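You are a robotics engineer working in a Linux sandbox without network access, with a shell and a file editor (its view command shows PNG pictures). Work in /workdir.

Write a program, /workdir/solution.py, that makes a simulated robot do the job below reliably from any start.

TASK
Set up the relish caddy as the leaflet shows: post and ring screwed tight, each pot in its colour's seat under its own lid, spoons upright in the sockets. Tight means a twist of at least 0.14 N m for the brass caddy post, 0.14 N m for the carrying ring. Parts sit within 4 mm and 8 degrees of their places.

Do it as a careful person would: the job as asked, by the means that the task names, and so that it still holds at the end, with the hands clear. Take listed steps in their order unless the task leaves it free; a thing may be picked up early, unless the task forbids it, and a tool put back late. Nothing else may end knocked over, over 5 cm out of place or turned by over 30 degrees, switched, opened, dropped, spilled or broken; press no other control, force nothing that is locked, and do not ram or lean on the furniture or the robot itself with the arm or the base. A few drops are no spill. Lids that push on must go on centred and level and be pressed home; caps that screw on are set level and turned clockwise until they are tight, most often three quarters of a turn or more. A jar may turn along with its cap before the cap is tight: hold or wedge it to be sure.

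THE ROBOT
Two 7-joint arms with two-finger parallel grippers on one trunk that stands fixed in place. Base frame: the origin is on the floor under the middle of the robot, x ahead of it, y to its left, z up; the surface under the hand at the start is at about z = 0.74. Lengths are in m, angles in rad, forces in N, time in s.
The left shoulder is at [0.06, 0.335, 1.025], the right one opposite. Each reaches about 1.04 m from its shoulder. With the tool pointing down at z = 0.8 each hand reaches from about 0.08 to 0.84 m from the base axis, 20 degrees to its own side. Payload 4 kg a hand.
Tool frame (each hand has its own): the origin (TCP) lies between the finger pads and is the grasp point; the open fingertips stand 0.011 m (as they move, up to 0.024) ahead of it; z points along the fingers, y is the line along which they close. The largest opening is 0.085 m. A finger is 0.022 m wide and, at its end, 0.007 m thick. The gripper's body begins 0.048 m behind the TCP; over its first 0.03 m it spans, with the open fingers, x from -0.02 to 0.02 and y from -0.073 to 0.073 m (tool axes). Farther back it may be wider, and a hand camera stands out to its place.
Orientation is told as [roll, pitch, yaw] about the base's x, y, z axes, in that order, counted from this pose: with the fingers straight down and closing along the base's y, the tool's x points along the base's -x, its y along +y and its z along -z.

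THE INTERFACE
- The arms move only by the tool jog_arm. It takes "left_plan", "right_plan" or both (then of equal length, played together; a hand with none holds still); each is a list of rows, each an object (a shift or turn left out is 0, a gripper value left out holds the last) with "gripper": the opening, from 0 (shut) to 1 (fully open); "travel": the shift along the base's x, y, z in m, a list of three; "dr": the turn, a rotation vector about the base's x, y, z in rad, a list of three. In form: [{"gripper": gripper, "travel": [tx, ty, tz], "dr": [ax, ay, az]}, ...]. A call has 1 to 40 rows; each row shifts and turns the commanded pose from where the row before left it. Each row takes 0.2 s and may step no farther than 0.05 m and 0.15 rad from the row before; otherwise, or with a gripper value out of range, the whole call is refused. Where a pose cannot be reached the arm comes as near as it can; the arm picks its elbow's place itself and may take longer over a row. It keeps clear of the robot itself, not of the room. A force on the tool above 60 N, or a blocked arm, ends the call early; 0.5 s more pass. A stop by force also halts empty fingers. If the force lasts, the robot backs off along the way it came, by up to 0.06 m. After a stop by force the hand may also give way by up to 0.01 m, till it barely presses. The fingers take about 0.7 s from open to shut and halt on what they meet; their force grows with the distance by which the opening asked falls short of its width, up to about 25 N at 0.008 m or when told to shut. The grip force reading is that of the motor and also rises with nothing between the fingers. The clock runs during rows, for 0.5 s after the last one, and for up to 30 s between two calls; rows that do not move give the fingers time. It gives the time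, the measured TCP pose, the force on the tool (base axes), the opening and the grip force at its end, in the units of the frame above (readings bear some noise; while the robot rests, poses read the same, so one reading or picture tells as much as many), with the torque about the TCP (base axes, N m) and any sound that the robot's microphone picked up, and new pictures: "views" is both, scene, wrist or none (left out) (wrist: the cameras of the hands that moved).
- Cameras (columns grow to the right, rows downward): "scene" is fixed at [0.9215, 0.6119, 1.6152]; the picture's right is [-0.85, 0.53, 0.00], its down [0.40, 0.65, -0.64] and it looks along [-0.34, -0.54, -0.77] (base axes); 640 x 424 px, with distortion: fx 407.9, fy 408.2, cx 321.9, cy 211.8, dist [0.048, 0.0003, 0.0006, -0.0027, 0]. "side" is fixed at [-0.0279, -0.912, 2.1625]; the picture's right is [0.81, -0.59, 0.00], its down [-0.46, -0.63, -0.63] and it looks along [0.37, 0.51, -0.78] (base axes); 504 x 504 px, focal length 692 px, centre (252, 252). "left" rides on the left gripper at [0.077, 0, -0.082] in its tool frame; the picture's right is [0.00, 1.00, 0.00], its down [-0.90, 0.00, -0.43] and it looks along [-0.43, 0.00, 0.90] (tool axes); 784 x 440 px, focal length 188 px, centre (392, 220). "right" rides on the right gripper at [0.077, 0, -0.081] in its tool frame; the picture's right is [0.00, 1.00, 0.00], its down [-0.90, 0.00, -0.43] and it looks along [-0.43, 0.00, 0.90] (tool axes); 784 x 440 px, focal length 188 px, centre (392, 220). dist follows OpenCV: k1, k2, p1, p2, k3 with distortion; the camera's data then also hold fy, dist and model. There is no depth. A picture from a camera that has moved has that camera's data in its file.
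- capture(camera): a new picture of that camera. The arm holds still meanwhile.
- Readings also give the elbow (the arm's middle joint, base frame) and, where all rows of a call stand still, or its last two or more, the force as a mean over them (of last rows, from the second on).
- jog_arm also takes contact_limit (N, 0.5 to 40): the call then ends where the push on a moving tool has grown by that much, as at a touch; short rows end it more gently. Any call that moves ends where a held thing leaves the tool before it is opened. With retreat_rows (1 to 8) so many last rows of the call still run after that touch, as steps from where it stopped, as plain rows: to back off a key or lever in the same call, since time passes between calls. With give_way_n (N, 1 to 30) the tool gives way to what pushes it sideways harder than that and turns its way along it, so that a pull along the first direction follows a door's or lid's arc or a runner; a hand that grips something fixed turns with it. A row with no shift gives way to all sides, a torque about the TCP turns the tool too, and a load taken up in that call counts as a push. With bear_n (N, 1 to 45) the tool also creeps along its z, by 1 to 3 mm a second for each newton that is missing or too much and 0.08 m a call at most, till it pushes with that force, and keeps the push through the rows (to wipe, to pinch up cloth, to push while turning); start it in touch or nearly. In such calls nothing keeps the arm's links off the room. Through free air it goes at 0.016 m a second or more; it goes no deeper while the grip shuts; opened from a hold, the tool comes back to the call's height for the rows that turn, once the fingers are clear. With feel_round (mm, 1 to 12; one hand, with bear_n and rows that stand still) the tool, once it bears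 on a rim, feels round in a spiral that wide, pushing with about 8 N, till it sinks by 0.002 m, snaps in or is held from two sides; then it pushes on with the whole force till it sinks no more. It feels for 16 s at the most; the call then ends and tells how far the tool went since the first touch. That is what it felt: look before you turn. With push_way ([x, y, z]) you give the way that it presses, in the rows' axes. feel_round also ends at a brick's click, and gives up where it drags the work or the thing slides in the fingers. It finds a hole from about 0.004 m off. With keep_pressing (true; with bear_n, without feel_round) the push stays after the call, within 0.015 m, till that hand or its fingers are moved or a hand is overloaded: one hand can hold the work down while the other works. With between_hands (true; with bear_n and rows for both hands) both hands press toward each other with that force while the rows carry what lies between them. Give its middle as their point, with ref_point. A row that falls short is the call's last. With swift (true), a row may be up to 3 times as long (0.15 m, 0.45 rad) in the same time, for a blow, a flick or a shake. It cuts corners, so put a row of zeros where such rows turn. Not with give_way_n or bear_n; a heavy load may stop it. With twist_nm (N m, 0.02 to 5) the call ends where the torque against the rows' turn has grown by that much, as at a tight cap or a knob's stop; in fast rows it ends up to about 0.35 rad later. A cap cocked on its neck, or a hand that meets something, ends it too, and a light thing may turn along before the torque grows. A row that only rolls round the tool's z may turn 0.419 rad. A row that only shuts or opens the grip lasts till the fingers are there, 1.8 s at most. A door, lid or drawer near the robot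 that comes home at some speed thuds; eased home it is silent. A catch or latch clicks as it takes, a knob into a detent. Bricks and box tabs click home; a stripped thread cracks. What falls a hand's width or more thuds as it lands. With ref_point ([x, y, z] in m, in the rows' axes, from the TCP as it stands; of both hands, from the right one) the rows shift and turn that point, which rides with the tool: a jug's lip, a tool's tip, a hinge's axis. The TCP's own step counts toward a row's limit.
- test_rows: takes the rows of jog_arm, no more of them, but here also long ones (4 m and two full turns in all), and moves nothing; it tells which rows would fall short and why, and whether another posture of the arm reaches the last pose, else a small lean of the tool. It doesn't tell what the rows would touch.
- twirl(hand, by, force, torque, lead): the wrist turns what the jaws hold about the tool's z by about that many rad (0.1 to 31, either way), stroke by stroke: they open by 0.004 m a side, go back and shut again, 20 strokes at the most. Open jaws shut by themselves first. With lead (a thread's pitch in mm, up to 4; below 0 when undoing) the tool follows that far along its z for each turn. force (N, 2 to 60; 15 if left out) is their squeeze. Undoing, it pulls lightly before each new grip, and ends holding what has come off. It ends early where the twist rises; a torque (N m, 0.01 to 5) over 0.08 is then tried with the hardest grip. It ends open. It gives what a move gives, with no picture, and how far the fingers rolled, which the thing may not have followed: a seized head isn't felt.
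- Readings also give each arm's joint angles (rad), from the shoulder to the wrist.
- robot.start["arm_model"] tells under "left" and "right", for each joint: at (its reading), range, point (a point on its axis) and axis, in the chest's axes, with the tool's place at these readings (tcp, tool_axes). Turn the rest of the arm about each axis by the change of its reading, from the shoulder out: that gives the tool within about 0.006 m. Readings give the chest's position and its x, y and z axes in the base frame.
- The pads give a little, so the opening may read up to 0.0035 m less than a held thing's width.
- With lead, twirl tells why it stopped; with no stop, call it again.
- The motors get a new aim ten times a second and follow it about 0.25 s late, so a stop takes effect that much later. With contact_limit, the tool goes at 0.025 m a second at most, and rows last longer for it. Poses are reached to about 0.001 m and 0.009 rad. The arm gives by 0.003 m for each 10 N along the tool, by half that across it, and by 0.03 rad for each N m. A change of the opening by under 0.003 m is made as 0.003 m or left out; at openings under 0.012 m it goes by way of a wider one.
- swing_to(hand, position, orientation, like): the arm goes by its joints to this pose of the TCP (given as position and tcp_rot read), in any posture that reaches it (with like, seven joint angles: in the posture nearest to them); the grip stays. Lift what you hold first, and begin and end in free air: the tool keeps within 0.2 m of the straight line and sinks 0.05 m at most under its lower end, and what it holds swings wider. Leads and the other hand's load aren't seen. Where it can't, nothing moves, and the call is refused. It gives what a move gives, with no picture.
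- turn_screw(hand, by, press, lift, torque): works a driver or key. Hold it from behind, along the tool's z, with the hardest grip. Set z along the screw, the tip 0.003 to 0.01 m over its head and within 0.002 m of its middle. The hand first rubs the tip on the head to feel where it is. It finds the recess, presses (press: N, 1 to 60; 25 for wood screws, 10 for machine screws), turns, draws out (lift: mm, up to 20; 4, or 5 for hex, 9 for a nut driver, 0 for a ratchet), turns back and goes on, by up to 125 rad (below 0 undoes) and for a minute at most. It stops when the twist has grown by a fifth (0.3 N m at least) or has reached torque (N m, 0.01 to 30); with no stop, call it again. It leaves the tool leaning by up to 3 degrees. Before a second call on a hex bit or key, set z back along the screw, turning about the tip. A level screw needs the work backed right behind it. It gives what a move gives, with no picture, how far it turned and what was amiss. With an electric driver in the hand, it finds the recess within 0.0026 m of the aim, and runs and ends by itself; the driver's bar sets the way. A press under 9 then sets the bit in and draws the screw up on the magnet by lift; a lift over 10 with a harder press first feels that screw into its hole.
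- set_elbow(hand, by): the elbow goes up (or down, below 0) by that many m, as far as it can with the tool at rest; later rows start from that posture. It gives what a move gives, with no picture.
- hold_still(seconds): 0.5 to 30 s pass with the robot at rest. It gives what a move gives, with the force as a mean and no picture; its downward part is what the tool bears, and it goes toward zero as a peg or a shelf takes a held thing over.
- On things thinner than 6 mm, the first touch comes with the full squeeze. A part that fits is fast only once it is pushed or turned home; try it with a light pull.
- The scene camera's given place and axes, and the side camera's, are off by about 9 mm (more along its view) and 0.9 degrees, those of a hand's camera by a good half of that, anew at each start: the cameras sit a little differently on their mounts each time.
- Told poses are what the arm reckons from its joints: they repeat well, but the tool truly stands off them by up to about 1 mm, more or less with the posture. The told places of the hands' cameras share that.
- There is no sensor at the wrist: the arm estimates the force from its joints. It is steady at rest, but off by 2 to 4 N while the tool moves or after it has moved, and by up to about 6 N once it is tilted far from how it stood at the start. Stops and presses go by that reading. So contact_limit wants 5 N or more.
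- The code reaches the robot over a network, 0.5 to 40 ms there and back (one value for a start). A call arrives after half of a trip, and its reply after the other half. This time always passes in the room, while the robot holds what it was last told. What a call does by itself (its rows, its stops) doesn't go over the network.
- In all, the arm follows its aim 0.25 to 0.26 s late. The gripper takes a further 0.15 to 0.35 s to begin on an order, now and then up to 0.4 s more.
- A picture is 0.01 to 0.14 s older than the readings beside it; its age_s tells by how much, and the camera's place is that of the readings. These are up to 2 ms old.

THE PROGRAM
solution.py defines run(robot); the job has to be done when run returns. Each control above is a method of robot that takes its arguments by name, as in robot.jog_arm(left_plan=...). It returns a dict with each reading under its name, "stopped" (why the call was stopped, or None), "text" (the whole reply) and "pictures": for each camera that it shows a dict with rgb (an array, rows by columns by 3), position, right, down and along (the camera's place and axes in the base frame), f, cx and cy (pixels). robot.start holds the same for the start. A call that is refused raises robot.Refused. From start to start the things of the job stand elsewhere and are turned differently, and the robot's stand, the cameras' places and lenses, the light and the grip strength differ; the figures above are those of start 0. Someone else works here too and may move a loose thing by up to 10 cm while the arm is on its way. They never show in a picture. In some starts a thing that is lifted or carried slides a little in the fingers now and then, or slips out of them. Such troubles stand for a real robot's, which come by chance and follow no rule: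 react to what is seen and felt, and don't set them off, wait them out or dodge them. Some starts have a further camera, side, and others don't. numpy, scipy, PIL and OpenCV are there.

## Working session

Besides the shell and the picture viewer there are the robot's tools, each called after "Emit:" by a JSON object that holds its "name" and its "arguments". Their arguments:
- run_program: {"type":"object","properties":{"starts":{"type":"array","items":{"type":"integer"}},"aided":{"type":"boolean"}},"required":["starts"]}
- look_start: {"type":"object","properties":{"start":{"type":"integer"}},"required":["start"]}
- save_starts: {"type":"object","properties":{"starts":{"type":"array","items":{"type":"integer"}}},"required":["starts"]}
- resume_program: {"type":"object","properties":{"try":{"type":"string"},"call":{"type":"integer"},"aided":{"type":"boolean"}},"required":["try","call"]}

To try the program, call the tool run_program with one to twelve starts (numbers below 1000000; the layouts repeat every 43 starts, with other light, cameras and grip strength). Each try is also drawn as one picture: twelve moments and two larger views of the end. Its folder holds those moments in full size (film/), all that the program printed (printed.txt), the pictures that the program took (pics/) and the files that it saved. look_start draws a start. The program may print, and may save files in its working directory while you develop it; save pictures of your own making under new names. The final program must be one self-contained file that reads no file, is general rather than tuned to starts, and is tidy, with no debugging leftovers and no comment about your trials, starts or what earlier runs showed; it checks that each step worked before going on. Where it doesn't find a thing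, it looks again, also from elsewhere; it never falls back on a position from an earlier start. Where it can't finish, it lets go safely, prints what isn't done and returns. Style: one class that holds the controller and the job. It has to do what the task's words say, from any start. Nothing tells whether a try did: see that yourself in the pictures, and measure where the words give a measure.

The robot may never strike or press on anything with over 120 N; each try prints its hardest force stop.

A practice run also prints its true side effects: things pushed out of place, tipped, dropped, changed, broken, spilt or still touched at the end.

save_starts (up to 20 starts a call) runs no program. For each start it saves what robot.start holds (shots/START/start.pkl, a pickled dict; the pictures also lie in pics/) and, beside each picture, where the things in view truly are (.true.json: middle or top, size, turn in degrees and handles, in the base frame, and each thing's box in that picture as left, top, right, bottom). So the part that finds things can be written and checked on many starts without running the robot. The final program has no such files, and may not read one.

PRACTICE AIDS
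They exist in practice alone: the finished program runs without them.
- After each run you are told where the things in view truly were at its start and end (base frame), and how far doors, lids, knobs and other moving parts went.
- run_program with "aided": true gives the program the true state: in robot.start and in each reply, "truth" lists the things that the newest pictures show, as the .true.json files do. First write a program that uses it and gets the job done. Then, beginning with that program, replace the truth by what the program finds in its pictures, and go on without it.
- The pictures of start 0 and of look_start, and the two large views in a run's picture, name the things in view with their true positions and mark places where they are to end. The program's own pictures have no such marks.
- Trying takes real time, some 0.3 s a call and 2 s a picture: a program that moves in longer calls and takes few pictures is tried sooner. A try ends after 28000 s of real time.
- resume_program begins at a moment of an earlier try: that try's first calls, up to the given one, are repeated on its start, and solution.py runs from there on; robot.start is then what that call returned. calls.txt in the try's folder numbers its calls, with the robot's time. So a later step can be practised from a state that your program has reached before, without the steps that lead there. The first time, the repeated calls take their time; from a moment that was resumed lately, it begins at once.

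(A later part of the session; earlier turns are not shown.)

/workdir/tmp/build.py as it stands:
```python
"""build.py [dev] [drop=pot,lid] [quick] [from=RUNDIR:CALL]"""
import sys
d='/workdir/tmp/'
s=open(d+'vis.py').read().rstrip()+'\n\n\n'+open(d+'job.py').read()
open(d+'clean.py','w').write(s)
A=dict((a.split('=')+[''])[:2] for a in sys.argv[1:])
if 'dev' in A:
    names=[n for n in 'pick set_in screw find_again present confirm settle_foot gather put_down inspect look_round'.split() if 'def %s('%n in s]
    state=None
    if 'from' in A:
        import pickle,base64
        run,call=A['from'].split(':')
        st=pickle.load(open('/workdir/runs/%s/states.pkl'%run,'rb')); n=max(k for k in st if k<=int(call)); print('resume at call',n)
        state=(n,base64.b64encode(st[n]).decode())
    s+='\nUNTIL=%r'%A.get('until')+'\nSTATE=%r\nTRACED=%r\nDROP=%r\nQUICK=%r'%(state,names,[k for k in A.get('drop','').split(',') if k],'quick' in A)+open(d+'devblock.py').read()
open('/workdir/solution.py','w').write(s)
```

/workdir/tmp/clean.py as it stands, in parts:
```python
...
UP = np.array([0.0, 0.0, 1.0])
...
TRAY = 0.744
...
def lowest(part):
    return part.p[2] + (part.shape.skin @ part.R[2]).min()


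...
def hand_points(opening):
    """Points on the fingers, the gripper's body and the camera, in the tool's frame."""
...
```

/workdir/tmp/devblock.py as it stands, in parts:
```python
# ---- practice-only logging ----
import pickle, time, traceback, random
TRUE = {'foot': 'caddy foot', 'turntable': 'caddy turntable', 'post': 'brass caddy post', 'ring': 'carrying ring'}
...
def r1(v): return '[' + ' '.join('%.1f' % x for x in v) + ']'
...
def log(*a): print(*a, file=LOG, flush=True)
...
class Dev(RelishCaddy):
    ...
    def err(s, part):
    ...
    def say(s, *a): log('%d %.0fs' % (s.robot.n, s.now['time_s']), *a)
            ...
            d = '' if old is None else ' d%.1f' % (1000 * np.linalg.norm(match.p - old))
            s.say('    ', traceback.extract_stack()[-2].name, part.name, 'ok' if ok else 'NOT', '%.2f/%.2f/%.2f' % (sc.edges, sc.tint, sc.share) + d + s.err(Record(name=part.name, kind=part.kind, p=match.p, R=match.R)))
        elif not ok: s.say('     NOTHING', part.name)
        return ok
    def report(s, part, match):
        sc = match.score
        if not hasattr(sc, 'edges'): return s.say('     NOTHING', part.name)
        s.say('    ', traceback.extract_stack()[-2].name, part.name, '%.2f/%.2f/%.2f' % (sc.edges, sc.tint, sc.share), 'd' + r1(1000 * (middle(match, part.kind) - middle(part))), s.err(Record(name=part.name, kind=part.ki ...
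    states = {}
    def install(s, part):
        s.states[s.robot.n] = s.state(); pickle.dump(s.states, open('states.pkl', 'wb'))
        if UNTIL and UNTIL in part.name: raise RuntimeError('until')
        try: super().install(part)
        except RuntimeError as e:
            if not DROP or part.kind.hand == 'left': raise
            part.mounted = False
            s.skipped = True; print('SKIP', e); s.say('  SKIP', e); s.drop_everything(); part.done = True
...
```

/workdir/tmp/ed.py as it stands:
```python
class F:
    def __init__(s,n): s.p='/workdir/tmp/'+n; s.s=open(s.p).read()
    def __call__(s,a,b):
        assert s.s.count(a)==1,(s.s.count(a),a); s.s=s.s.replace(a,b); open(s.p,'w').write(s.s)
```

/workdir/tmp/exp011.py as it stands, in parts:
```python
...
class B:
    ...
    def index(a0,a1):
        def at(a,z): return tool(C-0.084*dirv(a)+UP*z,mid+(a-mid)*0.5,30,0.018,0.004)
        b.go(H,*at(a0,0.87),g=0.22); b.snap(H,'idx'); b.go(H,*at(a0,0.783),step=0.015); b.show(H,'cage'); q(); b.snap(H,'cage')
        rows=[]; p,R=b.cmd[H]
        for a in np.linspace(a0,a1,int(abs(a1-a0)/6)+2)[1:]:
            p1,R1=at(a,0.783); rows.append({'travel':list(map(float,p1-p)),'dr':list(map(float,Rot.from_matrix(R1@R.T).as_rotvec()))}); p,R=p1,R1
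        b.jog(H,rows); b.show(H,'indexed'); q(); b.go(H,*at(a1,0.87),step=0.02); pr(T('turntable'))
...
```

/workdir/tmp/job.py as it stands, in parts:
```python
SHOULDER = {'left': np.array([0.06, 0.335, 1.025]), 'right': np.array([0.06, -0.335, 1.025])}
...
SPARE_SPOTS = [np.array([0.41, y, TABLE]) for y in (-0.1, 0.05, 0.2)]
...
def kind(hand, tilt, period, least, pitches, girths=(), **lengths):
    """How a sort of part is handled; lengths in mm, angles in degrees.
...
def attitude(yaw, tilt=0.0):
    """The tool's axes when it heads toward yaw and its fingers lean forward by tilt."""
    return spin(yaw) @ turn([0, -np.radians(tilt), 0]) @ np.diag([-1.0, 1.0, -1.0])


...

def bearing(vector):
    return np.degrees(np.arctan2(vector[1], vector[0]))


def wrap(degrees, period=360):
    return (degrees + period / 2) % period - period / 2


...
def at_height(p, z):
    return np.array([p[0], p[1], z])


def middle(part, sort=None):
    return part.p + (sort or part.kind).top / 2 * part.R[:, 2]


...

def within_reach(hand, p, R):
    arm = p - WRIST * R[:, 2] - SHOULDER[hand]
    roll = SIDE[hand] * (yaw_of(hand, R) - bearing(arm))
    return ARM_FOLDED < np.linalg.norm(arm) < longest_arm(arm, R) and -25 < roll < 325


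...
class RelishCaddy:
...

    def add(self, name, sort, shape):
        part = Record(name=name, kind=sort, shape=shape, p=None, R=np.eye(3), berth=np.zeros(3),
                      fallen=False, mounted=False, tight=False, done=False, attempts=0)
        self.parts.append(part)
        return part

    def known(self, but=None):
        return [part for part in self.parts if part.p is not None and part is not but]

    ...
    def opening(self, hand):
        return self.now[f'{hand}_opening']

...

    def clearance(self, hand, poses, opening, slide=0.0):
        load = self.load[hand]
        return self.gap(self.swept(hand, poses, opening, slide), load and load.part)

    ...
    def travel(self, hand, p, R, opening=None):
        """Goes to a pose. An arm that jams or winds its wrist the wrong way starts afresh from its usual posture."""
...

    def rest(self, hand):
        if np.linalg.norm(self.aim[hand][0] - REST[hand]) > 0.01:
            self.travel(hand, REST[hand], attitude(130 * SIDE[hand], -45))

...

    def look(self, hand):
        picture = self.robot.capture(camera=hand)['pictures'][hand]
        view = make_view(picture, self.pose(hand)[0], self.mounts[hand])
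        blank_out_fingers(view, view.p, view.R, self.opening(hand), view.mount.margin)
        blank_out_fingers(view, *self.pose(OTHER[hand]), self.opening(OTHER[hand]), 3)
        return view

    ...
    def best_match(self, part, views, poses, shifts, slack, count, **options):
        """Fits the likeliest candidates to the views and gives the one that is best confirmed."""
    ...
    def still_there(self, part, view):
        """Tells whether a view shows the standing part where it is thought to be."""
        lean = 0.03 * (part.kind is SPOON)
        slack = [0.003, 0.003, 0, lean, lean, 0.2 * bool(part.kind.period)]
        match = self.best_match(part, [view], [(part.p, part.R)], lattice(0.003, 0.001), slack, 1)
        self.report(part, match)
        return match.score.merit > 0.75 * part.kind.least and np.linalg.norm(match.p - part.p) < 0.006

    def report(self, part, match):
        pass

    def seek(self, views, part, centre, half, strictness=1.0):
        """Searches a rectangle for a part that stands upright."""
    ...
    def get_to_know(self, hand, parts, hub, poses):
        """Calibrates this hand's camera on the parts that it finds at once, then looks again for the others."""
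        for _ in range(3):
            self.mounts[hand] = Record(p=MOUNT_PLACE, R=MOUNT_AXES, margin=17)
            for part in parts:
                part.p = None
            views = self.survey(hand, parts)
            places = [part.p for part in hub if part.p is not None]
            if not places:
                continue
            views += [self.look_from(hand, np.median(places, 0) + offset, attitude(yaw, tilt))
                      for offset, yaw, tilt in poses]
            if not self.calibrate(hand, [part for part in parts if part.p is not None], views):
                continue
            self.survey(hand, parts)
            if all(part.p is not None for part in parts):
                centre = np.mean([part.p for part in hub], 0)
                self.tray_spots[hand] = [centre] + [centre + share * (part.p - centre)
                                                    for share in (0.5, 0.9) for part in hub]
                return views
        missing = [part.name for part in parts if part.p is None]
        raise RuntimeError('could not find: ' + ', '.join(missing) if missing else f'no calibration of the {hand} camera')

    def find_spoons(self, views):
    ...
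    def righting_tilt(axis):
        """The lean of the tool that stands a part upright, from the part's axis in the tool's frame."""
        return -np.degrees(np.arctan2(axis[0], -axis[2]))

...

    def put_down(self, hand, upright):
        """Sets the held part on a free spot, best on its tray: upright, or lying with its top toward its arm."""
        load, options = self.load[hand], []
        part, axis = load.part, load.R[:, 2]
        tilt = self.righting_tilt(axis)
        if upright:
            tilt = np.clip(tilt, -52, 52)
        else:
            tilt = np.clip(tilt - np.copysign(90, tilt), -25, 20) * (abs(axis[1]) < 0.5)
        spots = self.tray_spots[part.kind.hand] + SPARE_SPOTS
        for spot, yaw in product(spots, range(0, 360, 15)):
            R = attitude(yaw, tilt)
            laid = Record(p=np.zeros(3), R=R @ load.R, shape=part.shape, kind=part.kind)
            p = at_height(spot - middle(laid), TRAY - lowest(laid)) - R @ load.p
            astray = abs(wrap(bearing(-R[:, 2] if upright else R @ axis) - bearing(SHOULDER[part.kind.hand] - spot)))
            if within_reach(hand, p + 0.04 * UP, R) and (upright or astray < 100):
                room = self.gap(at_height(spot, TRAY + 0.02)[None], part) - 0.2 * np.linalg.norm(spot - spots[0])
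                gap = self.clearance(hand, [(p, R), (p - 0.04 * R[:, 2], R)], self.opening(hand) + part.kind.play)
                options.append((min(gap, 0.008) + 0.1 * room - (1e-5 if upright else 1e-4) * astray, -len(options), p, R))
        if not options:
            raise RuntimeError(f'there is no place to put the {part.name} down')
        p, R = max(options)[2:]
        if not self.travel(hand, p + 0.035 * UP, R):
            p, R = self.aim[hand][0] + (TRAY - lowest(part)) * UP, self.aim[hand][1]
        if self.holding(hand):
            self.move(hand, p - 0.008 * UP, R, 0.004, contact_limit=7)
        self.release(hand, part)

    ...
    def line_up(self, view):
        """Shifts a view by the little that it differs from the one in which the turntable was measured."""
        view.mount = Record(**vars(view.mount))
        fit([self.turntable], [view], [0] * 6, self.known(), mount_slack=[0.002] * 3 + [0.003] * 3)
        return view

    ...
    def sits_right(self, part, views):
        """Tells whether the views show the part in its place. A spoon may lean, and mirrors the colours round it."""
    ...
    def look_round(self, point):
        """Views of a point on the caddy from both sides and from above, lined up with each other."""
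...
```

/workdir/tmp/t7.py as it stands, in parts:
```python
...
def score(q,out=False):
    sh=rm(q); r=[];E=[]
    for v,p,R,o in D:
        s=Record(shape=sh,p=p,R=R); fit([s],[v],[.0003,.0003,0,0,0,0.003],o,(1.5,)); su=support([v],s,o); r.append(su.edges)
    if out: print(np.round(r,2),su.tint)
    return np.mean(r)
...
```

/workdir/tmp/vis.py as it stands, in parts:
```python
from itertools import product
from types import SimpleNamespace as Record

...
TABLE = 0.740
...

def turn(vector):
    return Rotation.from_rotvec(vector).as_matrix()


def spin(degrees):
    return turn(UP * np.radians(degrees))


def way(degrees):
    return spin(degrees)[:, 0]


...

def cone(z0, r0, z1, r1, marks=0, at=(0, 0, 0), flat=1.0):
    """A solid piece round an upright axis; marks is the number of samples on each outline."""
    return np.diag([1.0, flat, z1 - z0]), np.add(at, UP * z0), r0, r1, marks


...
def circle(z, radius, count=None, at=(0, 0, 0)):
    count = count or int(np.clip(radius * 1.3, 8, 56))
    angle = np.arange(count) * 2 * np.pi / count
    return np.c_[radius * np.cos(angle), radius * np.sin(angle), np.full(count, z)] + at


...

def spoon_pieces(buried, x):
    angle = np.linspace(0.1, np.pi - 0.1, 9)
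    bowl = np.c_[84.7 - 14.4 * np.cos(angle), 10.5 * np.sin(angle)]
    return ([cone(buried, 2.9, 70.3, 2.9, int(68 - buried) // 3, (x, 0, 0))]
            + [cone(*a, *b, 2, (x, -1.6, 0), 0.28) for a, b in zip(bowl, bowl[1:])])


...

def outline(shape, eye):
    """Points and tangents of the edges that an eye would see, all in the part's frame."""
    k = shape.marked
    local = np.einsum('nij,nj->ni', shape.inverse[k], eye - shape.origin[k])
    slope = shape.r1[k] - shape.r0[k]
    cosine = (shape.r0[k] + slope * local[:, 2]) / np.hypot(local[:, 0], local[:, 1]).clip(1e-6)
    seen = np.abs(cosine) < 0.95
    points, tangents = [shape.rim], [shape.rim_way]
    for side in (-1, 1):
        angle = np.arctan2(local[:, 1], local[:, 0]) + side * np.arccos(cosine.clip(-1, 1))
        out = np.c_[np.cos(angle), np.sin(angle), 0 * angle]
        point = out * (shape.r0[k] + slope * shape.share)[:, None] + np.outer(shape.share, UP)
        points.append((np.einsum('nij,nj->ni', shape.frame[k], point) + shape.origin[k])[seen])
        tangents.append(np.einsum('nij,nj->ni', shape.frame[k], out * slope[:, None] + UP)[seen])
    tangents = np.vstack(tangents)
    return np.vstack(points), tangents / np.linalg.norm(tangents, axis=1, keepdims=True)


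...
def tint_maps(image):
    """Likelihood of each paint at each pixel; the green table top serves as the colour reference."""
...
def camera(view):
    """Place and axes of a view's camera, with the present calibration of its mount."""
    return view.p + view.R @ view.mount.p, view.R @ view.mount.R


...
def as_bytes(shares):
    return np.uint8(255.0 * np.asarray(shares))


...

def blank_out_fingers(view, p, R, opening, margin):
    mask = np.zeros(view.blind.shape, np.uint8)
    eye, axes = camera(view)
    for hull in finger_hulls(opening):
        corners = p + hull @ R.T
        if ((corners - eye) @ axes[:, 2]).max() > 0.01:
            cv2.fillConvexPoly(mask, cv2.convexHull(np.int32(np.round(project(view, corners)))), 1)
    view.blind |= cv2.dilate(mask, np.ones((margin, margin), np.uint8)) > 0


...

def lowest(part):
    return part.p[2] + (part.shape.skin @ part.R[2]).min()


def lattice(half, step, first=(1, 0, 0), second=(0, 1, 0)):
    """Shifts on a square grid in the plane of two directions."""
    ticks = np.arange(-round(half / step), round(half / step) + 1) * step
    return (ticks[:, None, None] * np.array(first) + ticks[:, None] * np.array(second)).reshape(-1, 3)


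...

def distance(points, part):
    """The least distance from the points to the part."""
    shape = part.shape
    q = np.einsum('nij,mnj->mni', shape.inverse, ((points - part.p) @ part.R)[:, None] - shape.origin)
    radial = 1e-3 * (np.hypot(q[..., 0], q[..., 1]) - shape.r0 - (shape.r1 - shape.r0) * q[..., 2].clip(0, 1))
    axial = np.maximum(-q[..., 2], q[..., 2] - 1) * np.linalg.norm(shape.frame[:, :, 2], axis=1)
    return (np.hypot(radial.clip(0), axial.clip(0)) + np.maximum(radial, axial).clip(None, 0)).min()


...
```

```bash
cd /workdir && grep -n "FOUND\|HOLD\|GRASP\|SKIP\|INJECT" runs/026_start51/log.txt | cut -c1-150 | head -70
```

```text
80:156 313s   INJECT drop blue pot [528.0 166.2 831.0] 14 17
83:166 333s   FOUND blue pot [536.0 161.7 799.3] fallen cpu 106
87:170 370s   HOLD cost 114 skew 0 stands False grounded False spot 27
88:170 370s   GRASP blue pot right True 0.0547 yaw 33 tilt 2 z 0.8052
93:184 402s   FOUND blue pot [615.5 -35.1 768.0] fallen cpu 193
98:188 441s   HOLD cost 100 skew 0 stands False grounded False spot 28
99:188 441s   GRASP blue pot right True 0.0552 yaw -60 tilt 0 z 0.7743
104:201 465s   FOUND blue pot [617.8 -39.8 768.3] fallen cpu 282
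109:205 504s   HOLD cost 100 skew 0 stands False grounded False spot 28
110:205 504s   GRASP blue pot right True 0.0552 yaw -60 tilt 0 z 0.7743
115:218 528s   FOUND blue pot [613.7 -32.3 768.3] fallen cpu 371
120:222 566s   HOLD cost 102 skew 0 stands False grounded False spot 28
121:222 566s   GRASP blue pot right True 0.0552 yaw -60 tilt -0 z 0.7747
126:235 590s   FOUND blue pot [618.5 -40.6 768.4] fallen cpu 460
131:239 629s   HOLD cost 101 skew 0 stands False grounded False spot 27
132:239 629s   GRASP blue pot right True 0.0552 yaw -60 tilt -0 z 0.7749
137:252 653s   FOUND blue pot [616.0 -37.3 768.1] fallen cpu 550
142:256 692s   HOLD cost 100 skew 0 stands False grounded False spot 27
143:256 692s   GRASP blue pot right True 0.0552 yaw -60 tilt 0 z 0.7747
148:269 716s   FOUND blue pot [622.5 -48.4 768.1] fallen cpu 636
153:273 754s   HOLD cost 100 skew 0 stands False grounded False spot 28
154:273 754s   GRASP blue pot right True 0.0552 yaw -60 tilt 0 z 0.7749
159:286 778s   FOUND blue pot [608.1 -23.0 768.0] fallen cpu 712
164:290 817s   HOLD cost 100 skew 0 stands False grounded False spot 27
165:290 817s   GRASP blue pot right True 0.0547 yaw -60 tilt -0 z 0.7749
170:303 840s   FOUND blue pot [616.5 -37.0 767.8] fallen cpu 805
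175:307 878s   HOLD cost 100 skew 0 stands False grounded False spot 28
176:307 878s   GRASP blue pot right True 0.0552 yaw -60 tilt 0 z 0.7746
181:320 903s   FOUND blue pot [617.1 -37.7 767.9] fallen cpu 899
182:320 903s   SKIP the blue pot does not go into its place
247:472 1165s   FOUND green lid [532.6 -175.4 759.0] standing cpu 913
```

```bash
cd /workdir/tmp && cat > e51.py <<'EOF'
from ed import F
f=F('job.py')
s=f.s
a=s.index('    def put_down(self, hand, upright):'); b=s.index('        if not self.travel(hand, p + 0.035 * UP, R):')
f(s[a:b],'''    def spot_merit(self, hand, spot, pose, upright):
        """Favours free spots on the part's own tray, not tried before, where it can also be taken up again."""
        load, (p, R) = self.load[hand], pose
        part, top = load.part, R @ load.R[:, 2]
        astray = abs(wrap(bearing(-R[:, 2] if upright else top) - bearing(SHOULDER[part.kind.hand] - spot)))
        if not within_reach(hand, p + 0.04 * UP, R) or astray > 100 and not upright:
            return -np.inf
        centre = at_height(spot, TRAY + 0.02)
        room = self.gap(centre[None], part) - 0.2 * np.linalg.norm(spot - self.tray_spots[part.kind.hand][0])
        gap = self.clearance(hand, [pose, (p - 0.04 * R[:, 2], R)], self.opening(hand) + part.kind.play)
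        if not upright:
            righting_hand = centre + hand_points(part.kind.width + 0.016) @ attitude(bearing(top), -45).T
            gap = min(gap, self.gap(righting_hand, part))
        tried = sum(np.linalg.norm(spot - old) < 0.02 for old in part.spots_tried)
        return min(gap, 0.008) + 0.1 * room - (1e-5 if upright else 1e-4) * astray - 0.003 * tried

    def put_down(self, hand, upright):
        """Sets the held part on a free spot, best on its tray: upright, or lying with its top toward its arm."""
        load, options = self.load[hand], []
        part, axis = load.part, load.R[:, 2]
        tilt = self.righting_tilt(axis)
        if upright:
            tilt = np.clip(tilt, -52, 52)
        else:
            tilt = np.clip(tilt - np.copysign(90, tilt), -25, 20) * (abs(axis[1]) < 0.5)
        for spot, yaw in product(self.tray_spots[part.kind.hand] + SPARE_SPOTS, range(0, 360, 15)):
            R = attitude(yaw, tilt)
            laid = Record(p=np.zeros(3), R=R @ load.R, shape=part.shape, kind=part.kind)
            p = at_height(spot - middle(laid), TRAY - lowest(laid)) - R @ load.p
            options.append((self.spot_merit(hand, spot, (p, R), upright), spot, p, R))
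        merit, spot, p, R = max(options, key=lambda option: option[0])
        if merit == -np.inf:
            raise RuntimeError(f'there is no place to put the {part.name} down')
        part.spots_tried.append(spot)
''')
f("fallen=False, mounted=False, tight=False, done=False, attempts=0)","fallen=False, mounted=False, tight=False, done=False, attempts=0, spots_tried=[])")
EOF
python3 e51.py && cd .. && grep -n "^1[5-9][0-9] " runs/026_start51/log.txt | cut -c1-130 | head -30; python3 tmp/build.py dev from=026_start51:166
```

```text
77:152 305s      still_there blue pot 0.64/0.99/1.00 d[3.1 0.1 0.0]  err[2.5 1.1 0.5]
78:155 309s      measure_load blue pot ok 0.74/0.99/0.79 d0.5 err[-0.7 0.9 -0.3] tilt 0.8/true 0
79:155 309s set_in blue pot
80:156 313s   INJECT drop blue pot [528.0 166.2 831.0] 14 17
81:158 316s find_again blue pot
82:166 333s      seek_fallen blue pot ok 0.68/0.97/1.00 err[-1.0 0.7 0.3] tilt 75.1/true 75
83:166 333s   FOUND blue pot [536.0 161.7 799.3] fallen cpu 106
84:166 333s gather blue pot
85:168 367s   touch free [-0.1 -0.6 -0.1] F [2.5, 0.8, 2.5]
86:169 369s   touch free [-0.1 0.2 -0.2] F [1.7, 0.3, 2.6]
87:170 370s   HOLD cost 114 skew 0 stands False grounded False spot 27
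88:170 370s   GRASP blue pot right True 0.0547 yaw 33 tilt 2 z 0.8052
89:171 372s put_down
90:174 387s   touch stop [0.3 -0.1 -7.9] F [-1.7, 0.0, 1.4]
91:176 389s find_again blue pot
92:184 402s      seek_fallen blue pot ok 0.66/0.94/1.00 err[-0.5 0.9 -1.0] tilt 90.3/true 90
93:184 402s   FOUND blue pot [615.5 -35.1 768.0] fallen cpu 193
94:184 402s present
95:184 402s gather blue pot
96:186 438s   touch free [-0.3 0.1 -0.4] F [1.6, 0.6, 0.7]
97:187 439s   touch free [0.1 -0.1 0.1] F [-0.6, 2.7, 2.0]
98:188 441s   HOLD cost 100 skew 0 stands False grounded False spot 28
99:188 441s   GRASP blue pot right True 0.0552 yaw -60 tilt 0 z 0.7743
100:189 442s put_down
101:191 449s   touch stop [-0.1 -0.2 -6.7] F [0.1, -0.2, 2.3]
102:193 451s find_again blue pot
resume at call 166
```

```bash
cd /workdir && python3 tmp/build.py dev from=026_start51:166 until=lid
```

```text
resume at call 166
```

Emit:
{"name": "resume_program", "arguments": {"try": "026_start51", "call": 166, "aided": true}}

```text
start 51: the program ran to its end; ended at 611 s after 128 calls; force stops 0; side effects: none; picture: runs/027_start51/film.png
truly, at the start (base frame, m): caddy foot middle [0.581, 0.194, 0.773], turned 88.0 degrees; caddy turntable middle [0.609, 0.537, 0.761], turned -51.0 degrees; red relish pot middle [0.627, -0.106, 0.771], turned -93.0 degrees; red pot lid middle [0.541, -0.025, 0.759], turned -93.0 degrees; green relish pot middle [0.636, 0.046, 0.771], turned -93.0 degrees; green pot lid middle [0.533, -0.177, 0.759], turned -93.0 degrees; yellow relish pot middle [0.623, -0.182, 0.771], turned -93.0 degrees; yellow pot lid middle [0.546, 0.051, 0.759], turned -93.0 degrees; blue relish pot middle [0.631, -0.03, 0.771], turned -93.0 degrees; blue pot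 lid middle [0.537, -0.101, 0.759], turned -93.0 degrees; relish spoon middle [0.716, 0.017, 0.793], turned -93.0 degrees; relish spoon middle [0.713, -0.043, 0.793], turned -93.0 degrees; relish spoon middle [0.71, -0.102, 0.793], turned -93.0 degrees; relish spoon middle [0.706, -0.162, 0.793], turned -93.0 degrees; brass caddy post middle [0.694, 0.393, 0.791], turned -86.0 degrees; carrying ring middle [0.544, 0.383, 0.771], turned -86.0 degrees
truly, at the end (base frame, m): caddy foot middle [0.581, 0.195, 0.773], turned 88.0 degrees; caddy turntable middle [0.582, 0.194, 0.777], turned 164.0 degrees; red relish pot middle [0.635, 0.222, 0.795], turned 111.0 degrees; red pot lid middle [0.541, -0.025, 0.759], turned -93.0 degrees; green relish pot middle [0.554, 0.247, 0.795], turned -156.0 degrees; green pot lid middle [0.533, -0.177, 0.759], turned -93.0 degrees; yellow relish pot middle [0.529, 0.165, 0.795], turned -65.0 degrees; yellow pot lid middle [0.546, 0.051, 0.759], turned -93.0 degrees; blue relish pot middle [0.611, 0.141, 0.795], turned -36.0 degrees; blue pot lid middle [0.537, -0.101, 0.759], turned -93.0 degrees; relish spoon middle [0.716, 0.017, 0.793], turned -93.0 degrees; relish spoon middle [0.713, -0.043, 0.793], turned -93.0 degrees; relish spoon middle [0.71, -0.102, 0.793], turned -93.0 degrees; relish spoon middle [0.706, -0.162, 0.793], turned -93.0 degrees; brass caddy post middle [0.581, 0.195, 0.847], turned 176.0 degrees; carrying ring middle [0.581, 0.195, 0.917], turned 113.0 degrees
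Stopped: until
Not done: yellow lid, blue lid, red lid, green lid, spoon 1, spoon 2, spoon 3, spoon 4
real 453 cpu 106 MB 175
```

```bash
cd /workdir && grep -n "FOUND\|HOLD\|GRASP\|SKIP\|put_down\|sits_right" runs/027_start51/log.txt | cut -c1-150 | head -30; grep -c spot_merit tmp/job.py; diff <(sed -n 1,5p tmp/job.py) <(sed -n 1,5p tmp/job_v26.py) && echo same-head
```

```text
4:170 343s   HOLD cost 114 skew 0 stands False grounded False spot 27
5:170 343s   GRASP blue pot right True 0.0547 yaw 33 tilt 3 z 0.8056
6:171 345s put_down
11:184 379s   FOUND blue pot [619.2 34.4 768.1] fallen cpu 91
19:188 422s   HOLD cost 15 skew 0 stands True grounded False spot 32
20:188 422s   GRASP blue pot right True 0.0492 yaw -151 tilt -45 z 0.7734
22:189 423s put_down
26:201 456s   FOUND blue pot [608.9 -8.0 771.5] standing cpu 97
40:229 496s      sits_right blue pot 0.69/0.93/0.79 d[0.3 0.1 0.1]  err[-0.9 1.2 0.6]
53:257 542s      sits_right red pot 0.75/0.99/0.80 d[0.8 0.2 0.2]  err[-1.5 0.3 0.7]
67:293 603s      sits_right yellow pot 0.81/0.99/0.80 d[0.1 0.1 0.3]  err[-1.9 0.4 0.8]
2
same-head
```

```bash
cd /workdir && python3 tmp/build.py && awk 'length>120{print FILENAME":"FNR": "$0}' tmp/vis.py tmp/job.py; python3 -m pyflakes solution.py 2>&1 | head; python3 - <<'EOF'
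import ast,re
s=open('/workdir/solution.py').read(); t=ast.parse(s)
names=[n.name for n in ast.walk(t) if isinstance(n,ast.FunctionDef)]
names+=[x.id for n in t.body if isinstance(n,ast.Assign) for tt in n.targets for x in ast.walk(tt) if isinstance(x,ast.Name)]
for n in names:
    if len(re.findall(r'\b'+n+r'\b',s))<2: print('unused',n)
for f in ast.walk(t):
    if isinstance(f,ast.FunctionDef):
        st={x.id for x in ast.walk(f) if isinstance(x,ast.Name) and isinstance(x.ctx,ast.Store)}|{a.arg for a in f.args.args}
        ld={x.id for x in ast.walk(f) if isinstance(x,ast.Name) and isinstance(x.ctx,ast.Load)}
        u=st-ld-{'_'}
        if u: print(f.name,u)
print([f.name for f in ast.walk(t) if isinstance(f,ast.FunctionDef) and not ast.get_docstring(f)])
EOF
```

```text
tmp/vis.py:56:     ends = [circle(z, r, int(np.clip(r, 4, 24))) @ axes.T + at for axes, at, *radii, _ in cones for z, r in enumerate(radii)]
tmp/vis.py:198:     return [np.array([[x, side * y, z] for z, wide, inner, outer in pair for x in (-wide, wide) for y in (inner, outer)])
tmp/vis.py:259:         image=image, shades=np.log(image + 8) @ np.float32(np.eye(3) - 0.2), tints={name: as_bytes(tint) for name, tint in tint_maps(image).items()}, edges=np.array(edges),
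tmp/job.py:244:             near = points[np.linalg.norm(points - part.p, axis=1) < np.linalg.norm(part.shape.skin, axis=1).max() + 0.05]
tmp/job.py:368:         twin = any(np.linalg.norm(centre - middle(other)) < 0.01 for other in self.known(part) if other.kind is part.kind)
tmp/job.py:414:             matches = [self.best_match(part, views, [(at_height(match.p, height), match.R)], lattice(0.01, 0.001), slack, 1)
tmp/job.py:499:         raise RuntimeError('could not find: ' + ', '.join(missing) if missing else f'no calibration of the {hand} camera')
tmp/job.py:925:         return self.sits_right(part, [own, self.line_up(across)]) or self.sits_right(part, self.look_round(middle(part)))
python3.13: No module named pyflakes
unused __init__
report {'match', 'self', 'part'}
['turn', 'spin', 'way', 'circle', 'foot_model', 'turntable_model', 'post_model', 'ring_model', 'pot_model', 'lid_model', 'spoon_pieces', 'rack_pieces', 'ramp', 'project', 'as_bytes', 'blank_out_fingers', 'direction_bins', 'lowest', 'rotation_vector', 'bearing', 'wrap', 'angle_between', 'at_height', 'middle', 'within_reach', 'grasp_pose', 'run', 'paint', '__init__', 'add', 'known', 'pose', 'opening', 'holding', 'move', 'shift', 'grip', 'clearance', 'rest', 'look', 'report', 'empty_sockets', 'run']
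```

```bash
cd /workdir/tmp && cat > e52.py <<'EOF'
from ed import F
v=F('vis.py')
v('from itertools import product\n','''"""Sets up the relish caddy: turntable on the foot, post and ring screwed tight, then pots, lids and spoons.

Parts are found and measured by fitting models of their shapes to the edges and colours in the hand cameras'
pictures. A pose is a place p and a matrix R whose columns are the thing's axes, both in the base frame; a part's
origin is the middle of its base. Lengths are in m and headings in degrees, unless a function says otherwise.
"""
from itertools import product
''')
v('''    ends = [circle(z, r, int(np.clip(r, 4, 24))) @ axes.T + at for axes, at, *radii, _ in cones for z, r in enumerate(radii)]
''','''    ends = [circle(z, r, int(np.clip(r, 4, 24))) @ axes.T + at
            for axes, at, *radii, _ in cones for z, r in enumerate(radii)]
''')
v('''    return [np.array([[x, side * y, z] for z, wide, inner, outer in pair for x in (-wide, wide) for y in (inner, outer)])
''','''    return [np.array([[x, side * y, z] for z, wide, *faces in pair for x in (-wide, wide) for y in faces])
''')
v('''        image=image, shades=np.log(image + 8) @ np.float32(np.eye(3) - 0.2), tints={name: as_bytes(tint) for name, tint in tint_maps(image).items()}, edges=np.array(edges),
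''','''        image=image, shades=np.log(image + 8) @ np.float32(np.eye(3) - 0.2),
        tints={name: as_bytes(tint) for name, tint in tint_maps(image).items()}, edges=np.array(edges),
''')
v('''def turn(vector):
''','''# Geometry

def turn(vector):
    """The rotation by a rotation vector in rad."""
''')
v('''def spin(degrees):
''','''def spin(degrees):
    """The rotation about the upright."""
''')
v('''def way(degrees):
''','''def way(degrees):
    """The level direction with this heading."""
''')
v('''def cone(z0, r0''','''# Models of the parts, in mm

def cone(z0, r0''')
v('''def spoon_pieces(buried, x):
''','''def spoon_pieces(buried, x):
    """The handle, from the given height up, and the bowl of a spoon that stands at x."""
''')
v('''def outline(shape, eye):''','''# Seeing

def outline(shape, eye):''')
v('''def blank_out_fingers(view, p, R, opening, margin):
''','''def blank_out_fingers(view, p, R, opening, margin):
    """Marks as blind the pixels that a hand at this pose covers."""
''')
v('''def lowest(part):
''','''def lowest(part):
    """The height of the part's lowest point."""
''')
v('''def distance(points, part):''','''# Room and reach

def distance(points, part):''')
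f=F('job.py')
f('''            near = points[np.linalg.norm(points - part.p, axis=1) < np.linalg.norm(part.shape.skin, axis=1).max() + 0.05]
''','''            size = np.linalg.norm(part.shape.skin, axis=1).max()
            near = points[np.linalg.norm(points - part.p, axis=1) < size + 0.05]
''')
f('''        twin = any(np.linalg.norm(centre - middle(other)) < 0.01 for other in self.known(part) if other.kind is part.kind)
''','''        twin = any(other.kind is part.kind and np.linalg.norm(centre - middle(other)) < 0.01
                   for other in self.known(part))
''')
f('''            matches = [self.best_match(part, views, [(at_height(match.p, height), match.R)], lattice(0.01, 0.001), slack, 1)
                       for height in ([z] if part.mounted else [TABLE, TRAY])]
''','''            poses = [(at_height(match.p, height), match.R) for height in ([z] if part.mounted else [TABLE, TRAY])]
            matches = [self.best_match(part, views, [pose], lattice(0.01, 0.001), slack, 1) for pose in poses]
''')
f('''        missing = [part.name for part in parts if part.p is None]
        raise RuntimeError('could not find: ' + ', '.join(missing) if missing else f'no calibration of the {hand} camera')
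''','''        missing = ', '.join(part.name for part in parts if part.p is None)
        raise RuntimeError(f'could not find: {missing}' if missing else f'the {hand} camera could not be calibrated')
''')
f('''        return self.sits_right(part, [own, self.line_up(across)]) or self.sits_right(part, self.look_round(middle(part)))
''','''        return (self.sits_right(part, [own, self.line_up(across)])
                or self.sits_right(part, self.look_round(middle(part))))
''')
f('''        self.report(part, match)
        return match.score.merit > 0.75''','''        return match.score.merit > 0.75''')
f('''    def report(self, part, match):
        pass

''','')
f('''        self.report(part, match)
''','')
f('''def middle(part, sort=None):
''','''def middle(part, sort=None):
    """The middle of a part, or of a match for a part of the given sort."""
''')
f('''def within_reach(hand, p, R):
''','''def within_reach(hand, p, R):
    """Whether the arm is long enough for a pose of the tool, and its wrist can roll that far."""
''')
f('''def bearing(vector):
''','''def bearing(vector):
    """The heading of a direction."""
''')
f('''    def add(self, name, sort, shape):
''','''    def add(self, name, sort, shape):
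        """Enters a part whose place is not yet known. Its berth is where it belongs on the turntable."""
''')
f('''    def clearance(self, hand, poses, opening, slide=0.0):
''','''    def clearance(self, hand, poses, opening, slide=0.0):
        """The least distance that the hand and its load keep from the other parts."""
''')
f('''    def look(self, hand):
''','''    def look(self, hand):
        """Takes a picture with a hand's camera."""
''')
f('''    def rest(self, hand):
''','''    def rest(self, hand):
        """Draws a hand back to its own side."""
''')
d=F('devblock.py')
s=d.s
a=s.index('    def report(s, part, match):'); b=s.index('    states = {}')
d(s[a:b],'''    def best_match(s, part, *a, **k):
        match = super().best_match(part, *a, **k); sc = match.score; who = sys._getframe(1).f_code.co_name
        if who in ('still_there', 'sits_right'):
            if not hasattr(sc, 'edges'): s.say('     NOTHING', part.name)
            else: s.say('    ', who, part.name, '%.2f/%.2f/%.2f' % (sc.edges, sc.tint, sc.share), 'd' + r1(1000 * (middle(match, part.kind) - middle(part))), s.err(Record(name=part.name, kind=part.kind, p=match.p, R=match.R)))
        return match
''')
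d('import pickle, time, traceback, random','import pickle, time, traceback, random, sys')
EOF
python3 e52.py && cd .. && python3 tmp/build.py && awk 'length>120{print FILENAME":"FNR": "$0}' solution.py; python3 -c "import ast;ast.parse(open('solution.py').read())"; wc solution.py; cd tmp; python3 t43.py 0 026_start50; cat dg2.py; cd ..; python3 tmp/build.py dev
```

```text
 1666 10824 86268 solution.py
026_start50 right st 2/2 miss [] cal True forgot [] merits 0.82 0.76 0.79 0.73 0.76 0.77 0.77 0.73 still [] maxerr 1.3 cpu 5
026_start50 left  st 2/2 miss [] cal True forgot [] merits 0.65 0.75 0.57 0.64 still [] maxerr 0.6 cpu 9
import sys,re
for run in sys.argv[1:]:
    print('==',run)
    for l in open('/workdir/runs/%s/log.txt'%run):
        l=re.sub(r' +',' ',l.rstrip())
        if re.search(r'INJECT|HOLD|FOUND|GRASP|SKIP|SHORT|force|touch stop|seek_fallen.*NOT|NOTHING|RESET|left the tool',l):
            m=re.search(r'touch stop \[([^\]]*)\]',l)
            if m and max(abs(float(x)) for x in m.group(1).split())<9: continue
            l=re.sub(r' F \[.*| cpu \d+| \d+s(?= )','',l); print(l[:120])
        else:
            m=re.search(r'err\[([^\]]*)\]',l)
            if m and max(abs(float(x)) for x in m.group(1).split())>5 and int(l.split()[0])>30 and 'still_there spoon' not in l: print(re.sub(r' \d+s(?= )','',l)[:120])
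```

Emit:
{"name": "run_program", "arguments": {"starts": [54,56,57,59,60,61], "aided": true}}

```text
start 54: the program ran to its end; ended at 1017 s after 523 calls; force stops 0; side effects: none; picture: runs/028_start54/film.png
truly, at the start (base frame, m): caddy foot middle [0.614, 0.103, 0.773], turned -44.0 degrees; caddy turntable middle [0.647, 0.424, 0.761], turned -48.0 degrees; red relish pot middle [0.683, -0.222, 0.771], turned -90.0 degrees; red pot lid middle [0.592, -0.147, 0.759], turned -90.0 degrees; green relish pot middle [0.681, -0.071, 0.771], turned -90.0 degrees; green pot lid middle [0.593, -0.299, 0.759], turned -90.0 degrees; yellow relish pot middle [0.683, -0.298, 0.771], turned -90.0 degrees; yellow pot lid middle [0.591, -0.071, 0.759], turned -90.0 degrees; blue relish pot middle [0.682, -0.147, 0.771], turned -90.0 degrees; blue pot lid middle [0.593, -0.223, 0.759], turned -90.0 degrees; relish spoon middle [0.764, -0.094, 0.793], turned -90.0 degrees; relish spoon middle [0.764, -0.154, 0.793], turned -90.0 degrees; relish spoon middle [0.765, -0.214, 0.793], turned -90.0 degrees; relish spoon middle [0.765, -0.274, 0.793], turned -90.0 degrees; brass caddy post middle [0.741, 0.285, 0.791], turned -83.0 degrees; carrying ring middle [0.592, 0.266, 0.771], turned -83.0 degrees
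truly, at the end (base frame, m): caddy foot middle [0.617, 0.102, 0.773], turned -52.0 degrees; caddy turntable middle [0.617, 0.102, 0.777], turned 157.0 degrees; red relish pot middle [0.674, 0.123, 0.795], turned 109.0 degrees; red pot lid middle [0.674, 0.122, 0.831], turned 110.0 degrees; green relish pot middle [0.596, 0.158, 0.795], turned -163.0 degrees; green pot lid middle [0.597, 0.158, 0.831], turned -163.0 degrees; yellow relish pot middle [0.56, 0.08, 0.795], turned -68.0 degrees; yellow pot lid middle [0.561, 0.081, 0.831], turned -67.0 degrees; blue relish pot middle [0.638, 0.045, 0.795], turned 20.0 degrees; blue pot lid middle [0.638, 0.044, 0.831], turned 22.0 degrees; relish spoon middle [0.539, 0.132, 0.817], turned -147.0 degrees; relish spoon middle [0.649, 0.181, 0.817], turned 142.0 degrees; relish spoon middle [0.696, 0.071, 0.817], turned 36.0 degrees; relish spoon middle [0.583, 0.024, 0.817], turned -46.0 degrees; brass caddy post middle [0.617, 0.102, 0.843], turned 170.0 degrees; carrying ring middle [0.617, 0.102, 0.909], turned 101.0 degrees
The caddy is set up.
real 1561 cpu 64 MB 321

start 56: the program ran to its end; ended at 1033 s after 532 calls; force stops 0; side effects: none; picture: runs/028_start56/film.png
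truly, at the start (base frame, m): caddy foot middle [0.643, 0.192, 0.773], turned 156.0 degrees; caddy turntable middle [0.639, 0.541, 0.761], turned -49.0 degrees; red relish pot middle [0.68, -0.157, 0.771], turned -89.0 degrees; red pot lid middle [0.589, -0.082, 0.759], turned -89.0 degrees; green relish pot middle [0.679, -0.005, 0.771], turned -89.0 degrees; green pot lid middle [0.591, -0.234, 0.759], turned -89.0 degrees; yellow relish pot middle [0.681, -0.233, 0.771], turned -89.0 degrees; yellow pot lid middle [0.589, -0.006, 0.759], turned -89.0 degrees; blue relish pot middle [0.679, -0.081, 0.771], turned -89.0 degrees; blue pot lid middle [0.59, -0.158, 0.759], turned -89.0 degrees; relish spoon middle [0.761, -0.029, 0.793], turned -89.0 degrees; relish spoon middle [0.762, -0.089, 0.793], turned -89.0 degrees; relish spoon middle [0.762, -0.149, 0.793], turned -89.0 degrees; relish spoon middle [0.763, -0.209, 0.793], turned -89.0 degrees; brass caddy post middle [0.73, 0.4, 0.791], turned -84.0 degrees; carrying ring middle [0.58, 0.384, 0.771], turned -84.0 degrees
truly, at the end (base frame, m): caddy foot middle [0.643, 0.193, 0.773], turned 152.0 degrees; caddy turntable middle [0.643, 0.192, 0.777], turned 161.0 degrees; red relish pot middle [0.698, 0.218, 0.795], turned 115.0 degrees; red pot lid middle [0.699, 0.217, 0.831], turned 114.0 degrees; green relish pot middle [0.618, 0.247, 0.795], turned -157.0 degrees; green pot lid middle [0.619, 0.247, 0.831], turned -158.0 degrees; yellow relish pot middle [0.588, 0.167, 0.795], turned -64.0 degrees; yellow pot lid middle [0.589, 0.168, 0.831], turned -63.0 degrees; blue relish pot middle [0.668, 0.137, 0.795], turned 24.0 degrees; blue pot lid middle [0.667, 0.137, 0.831], turned 25.0 degrees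; relish spoon middle [0.562, 0.222, 0.817], turned -143.0 degrees; relish spoon middle [0.674, 0.272, 0.817], turned 134.0 degrees; relish spoon middle [0.719, 0.164, 0.817], turned 47.0 degrees; relish spoon middle [0.615, 0.114, 0.817], turned -42.0 degrees; brass caddy post middle [0.643, 0.193, 0.843], turned 172.0 degrees; carrying ring middle [0.643, 0.193, 0.909], turned 105.0 degrees
The caddy is set up.
real 1624 cpu 62 MB 310

start 57: the program ran to its end; ended at 996 s after 526 calls; force stops 0; side effects: none; picture: runs/028_start57/film.png
truly, at the start (base frame, m): caddy foot middle [0.537, 0.226, 0.773], turned 35.0 degrees; caddy turntable middle [0.611, 0.575, 0.761], turned -56.0 degrees; red relish pot middle [0.63, -0.098, 0.771], turned -90.0 degrees; red pot lid middle [0.54, -0.022, 0.759], turned -90.0 degrees; green relish pot middle [0.63, 0.054, 0.771], turned -90.0 degrees; green pot lid middle [0.54, -0.174, 0.759], turned -90.0 degrees; yellow relish pot middle [0.63, -0.174, 0.771], turned -90.0 degrees; yellow pot lid middle [0.54, 0.054, 0.759], turned -90.0 degrees; blue relish pot middle [0.63, -0.022, 0.771], turned -90.0 degrees; blue pot lid middle [0.54, -0.098, 0.759], turned -90.0 degrees; relish spoon middle [0.712, 0.03, 0.793], turned -90.0 degrees; relish spoon middle [0.712, -0.03, 0.793], turned -90.0 degrees; relish spoon middle [0.712, -0.09, 0.793], turned -90.0 degrees; relish spoon middle [0.712, -0.15, 0.793], turned -90.0 degrees; brass caddy post middle [0.683, 0.424, 0.791], turned -91.0 degrees; carrying ring middle [0.533, 0.427, 0.771], turned -91.0 degrees
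truly, at the end (base frame, m): caddy foot middle [0.538, 0.227, 0.773], turned 29.0 degrees; caddy turntable middle [0.538, 0.227, 0.777], turned 168.0 degrees; red relish pot middle [0.589, 0.259, 0.795], turned 117.0 degrees; red pot lid middle [0.59, 0.258, 0.831], turned 121.0 degrees; green relish pot middle [0.506, 0.277, 0.795], turned -151.0 degrees; green pot lid middle [0.507, 0.277, 0.831], turned -150.0 degrees; yellow relish pot middle [0.487, 0.194, 0.795], turned -56.0 degrees; yellow pot lid middle [0.488, 0.195, 0.831], turned -56.0 degrees; blue relish pot middle [0.571, 0.176, 0.795], turned 32.0 degrees; blue pot lid middle [0.571, 0.175, 0.831], turned 33.0 degrees; relish spoon middle [0.459, 0.242, 0.817], turned -135.0 degrees; relish spoon middle [0.553, 0.311, 0.817], turned 141.0 degrees; relish spoon middle [0.621, 0.213, 0.817], turned 45.0 degrees; relish spoon middle [0.521, 0.144, 0.817], turned -35.0 degrees; brass caddy post middle [0.538, 0.227, 0.843], turned 162.0 degrees; carrying ring middle [0.538, 0.227, 0.909], turned 104.0 degrees
The caddy is set up.
real 1613 cpu 61 MB 309

start 59: the program ran to its end; ended at 1030 s after 548 calls; force stops 0; side effects: none; picture: runs/028_start59/film.png
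truly, at the start (base frame, m): caddy foot middle [0.585, 0.179, 0.773], turned 60.0 degrees; caddy turntable middle [0.613, 0.514, 0.761], turned -54.0 degrees; red relish pot middle [0.634, -0.148, 0.771], turned -89.0 degrees; red pot lid middle [0.543, -0.074, 0.759], turned -89.0 degrees; green relish pot middle [0.632, 0.004, 0.771], turned -89.0 degrees; green pot lid middle [0.545, -0.226, 0.759], turned -89.0 degrees; yellow relish pot middle [0.635, -0.224, 0.771], turned -89.0 degrees; yellow pot lid middle [0.542, 0.002, 0.759], turned -89.0 degrees; blue relish pot middle [0.633, -0.072, 0.771], turned -89.0 degrees; blue pot lid middle [0.544, -0.15, 0.759], turned -89.0 degrees; relish spoon middle [0.714, -0.019, 0.793], turned -89.0 degrees; relish spoon middle [0.715, -0.079, 0.793], turned -89.0 degrees; relish spoon middle [0.716, -0.139, 0.793], turned -89.0 degrees; relish spoon middle [0.717, -0.199, 0.793], turned -89.0 degrees; brass caddy post middle [0.691, 0.366, 0.791], turned -89.0 degrees; carrying ring middle [0.541, 0.362, 0.771], turned -89.0 degrees
truly, at the end (base frame, m): caddy foot middle [0.585, 0.179, 0.773], turned 58.0 degrees; caddy turntable middle [0.585, 0.179, 0.777], turned 163.0 degrees; red relish pot middle [0.639, 0.206, 0.795], turned 117.0 degrees; red pot lid middle [0.64, 0.205, 0.831], turned 117.0 degrees; green relish pot middle [0.558, 0.232, 0.795], turned -154.0 degrees; green pot lid middle [0.559, 0.232, 0.831], turned -155.0 degrees; yellow relish pot middle [0.532, 0.151, 0.795], turned -62.0 degrees; yellow pot lid middle [0.532, 0.152, 0.831], turned -61.0 degrees; blue relish pot middle [0.613, 0.125, 0.795], turned 27.0 degrees; blue pot lid middle [0.612, 0.124, 0.831], turned 29.0 degrees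; relish spoon middle [0.502, 0.204, 0.817], turned -141.0 degrees; relish spoon middle [0.609, 0.261, 0.817], turned 141.0 degrees; relish spoon middle [0.666, 0.151, 0.817], turned 45.0 degrees; relish spoon middle [0.562, 0.097, 0.817], turned -40.0 degrees; brass caddy post middle [0.585, 0.179, 0.843], turned 170.0 degrees; carrying ring middle [0.585, 0.179, 0.909], turned 108.0 degrees
The caddy is set up.
real 1541 cpu 63 MB 310

start 60: the program ran to its end; ended at 1096 s after 562 calls; force stops 0; side effects: none; picture: runs/028_start60/film.png
truly, at the start (base frame, m): caddy foot middle [0.723, 0.068, 0.773], turned -21.0 degrees; caddy turntable middle [0.632, 0.419, 0.761], turned -42.0 degrees; red relish pot middle [0.68, -0.257, 0.771], turned -88.0 degrees; red pot lid middle [0.587, -0.185, 0.759], turned -88.0 degrees; green relish pot middle [0.674, -0.106, 0.771], turned -88.0 degrees; green pot lid middle [0.593, -0.337, 0.759], turned -88.0 degrees; yellow relish pot middle [0.683, -0.333, 0.771], turned -88.0 degrees; yellow pot lid middle [0.584, -0.109, 0.759], turned -88.0 degrees; blue relish pot middle [0.677, -0.182, 0.771], turned -88.0 degrees; blue pot lid middle [0.59, -0.261, 0.759], turned -88.0 degrees; relish spoon middle [0.757, -0.126, 0.793], turned -88.0 degrees; relish spoon middle [0.759, -0.186, 0.793], turned -88.0 degrees; relish spoon middle [0.762, -0.246, 0.793], turned -88.0 degrees; relish spoon middle [0.764, -0.306, 0.793], turned -88.0 degrees; brass caddy post middle [0.738, 0.289, 0.791], turned -77.0 degrees; carrying ring middle [0.592, 0.256, 0.771], turned -77.0 degrees
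truly, at the end (base frame, m): caddy foot middle [0.69, 0.068, 0.773], turned -26.0 degrees; caddy turntable middle [0.69, 0.068, 0.777], turned 152.0 degrees; red relish pot middle [0.748, 0.084, 0.795], turned 111.0 degrees; red pot lid middle [0.749, 0.084, 0.831], turned 104.0 degrees; green relish pot middle [0.673, 0.126, 0.795], turned -88.0 degrees; green pot lid middle [0.674, 0.126, 0.831], turned -166.0 degrees; yellow relish pot middle [0.632, 0.052, 0.795], turned -70.0 degrees; yellow pot lid middle [0.632, 0.053, 0.831], turned -70.0 degrees; blue relish pot middle [0.706, 0.01, 0.795], turned 19.0 degrees; blue pot lid middle [0.705, 0.009, 0.831], turned 18.0 degrees; relish spoon middle [0.613, 0.107, 0.817], turned -152.0 degrees; relish spoon middle [0.727, 0.143, 0.817], turned 124.0 degrees; relish spoon middle [0.766, 0.027, 0.817], turned 45.0 degrees; relish spoon middle [0.65, -0.006, 0.817], turned -43.0 degrees; brass caddy post middle [0.69, 0.068, 0.843], turned -174.0 degrees; carrying ring middle [0.69, 0.068, 0.909], turned 109.0 degrees
The caddy is set up.
real 1660 cpu 71 MB 347

start 61: the program ran to its end; ended at 1044 s after 541 calls; force stops 0; side effects: none; picture: runs/028_start61/film.png
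truly, at the start (base frame, m): caddy foot middle [0.56, 0.101, 0.773], turned -8.0 degrees; caddy turntable middle [0.584, 0.452, 0.761], turned -42.0 degrees; red relish pot middle [0.626, -0.211, 0.771], turned -90.0 degrees; red pot lid middle [0.536, -0.136, 0.759], turned -90.0 degrees; green relish pot middle [0.625, -0.059, 0.771], turned -90.0 degrees; green pot lid middle [0.536, -0.288, 0.759], turned -90.0 degrees; yellow relish pot middle [0.626, -0.287, 0.771], turned -90.0 degrees; yellow pot lid middle [0.535, -0.06, 0.759], turned -90.0 degrees; blue relish pot middle [0.626, -0.135, 0.771], turned -90.0 degrees; blue pot lid middle [0.536, -0.212, 0.759], turned -90.0 degrees; relish spoon middle [0.708, -0.083, 0.793], turned -90.0 degrees; relish spoon middle [0.708, -0.143, 0.793], turned -90.0 degrees; relish spoon middle [0.708, -0.203, 0.793], turned -90.0 degrees; relish spoon middle [0.708, -0.263, 0.793], turned -90.0 degrees; brass caddy post middle [0.689, 0.321, 0.791], turned -77.0 degrees; carrying ring middle [0.543, 0.289, 0.771], turned -77.0 degrees
truly, at the end (base frame, m): caddy foot middle [0.56, 0.101, 0.773], turned -10.0 degrees; caddy turntable middle [0.56, 0.101, 0.777], turned 160.0 degrees; red relish pot middle [0.616, 0.126, 0.795], turned 112.0 degrees; red pot lid middle [0.616, 0.125, 0.831], turned 113.0 degrees; green relish pot middle [0.536, 0.156, 0.795], turned -160.0 degrees; green pot lid middle [0.537, 0.156, 0.831], turned -158.0 degrees; yellow relish pot middle [0.505, 0.077, 0.795], turned -66.0 degrees; yellow pot lid middle [0.506, 0.078, 0.831], turned -65.0 degrees; blue relish pot middle [0.585, 0.046, 0.795], turned 24.0 degrees; blue pot lid middle [0.584, 0.046, 0.831], turned 24.0 degrees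; relish spoon middle [0.479, 0.13, 0.817], turned -121.0 degrees; relish spoon middle [0.592, 0.179, 0.817], turned 148.0 degrees; relish spoon middle [0.638, 0.069, 0.817], turned 59.0 degrees; relish spoon middle [0.532, 0.022, 0.817], turned -44.0 degrees; brass caddy post middle [0.56, 0.101, 0.843], turned -178.0 degrees; carrying ring middle [0.56, 0.101, 0.909], turned 105.0 degrees
The caddy is set up.
real 1596 cpu 68 MB 360
```

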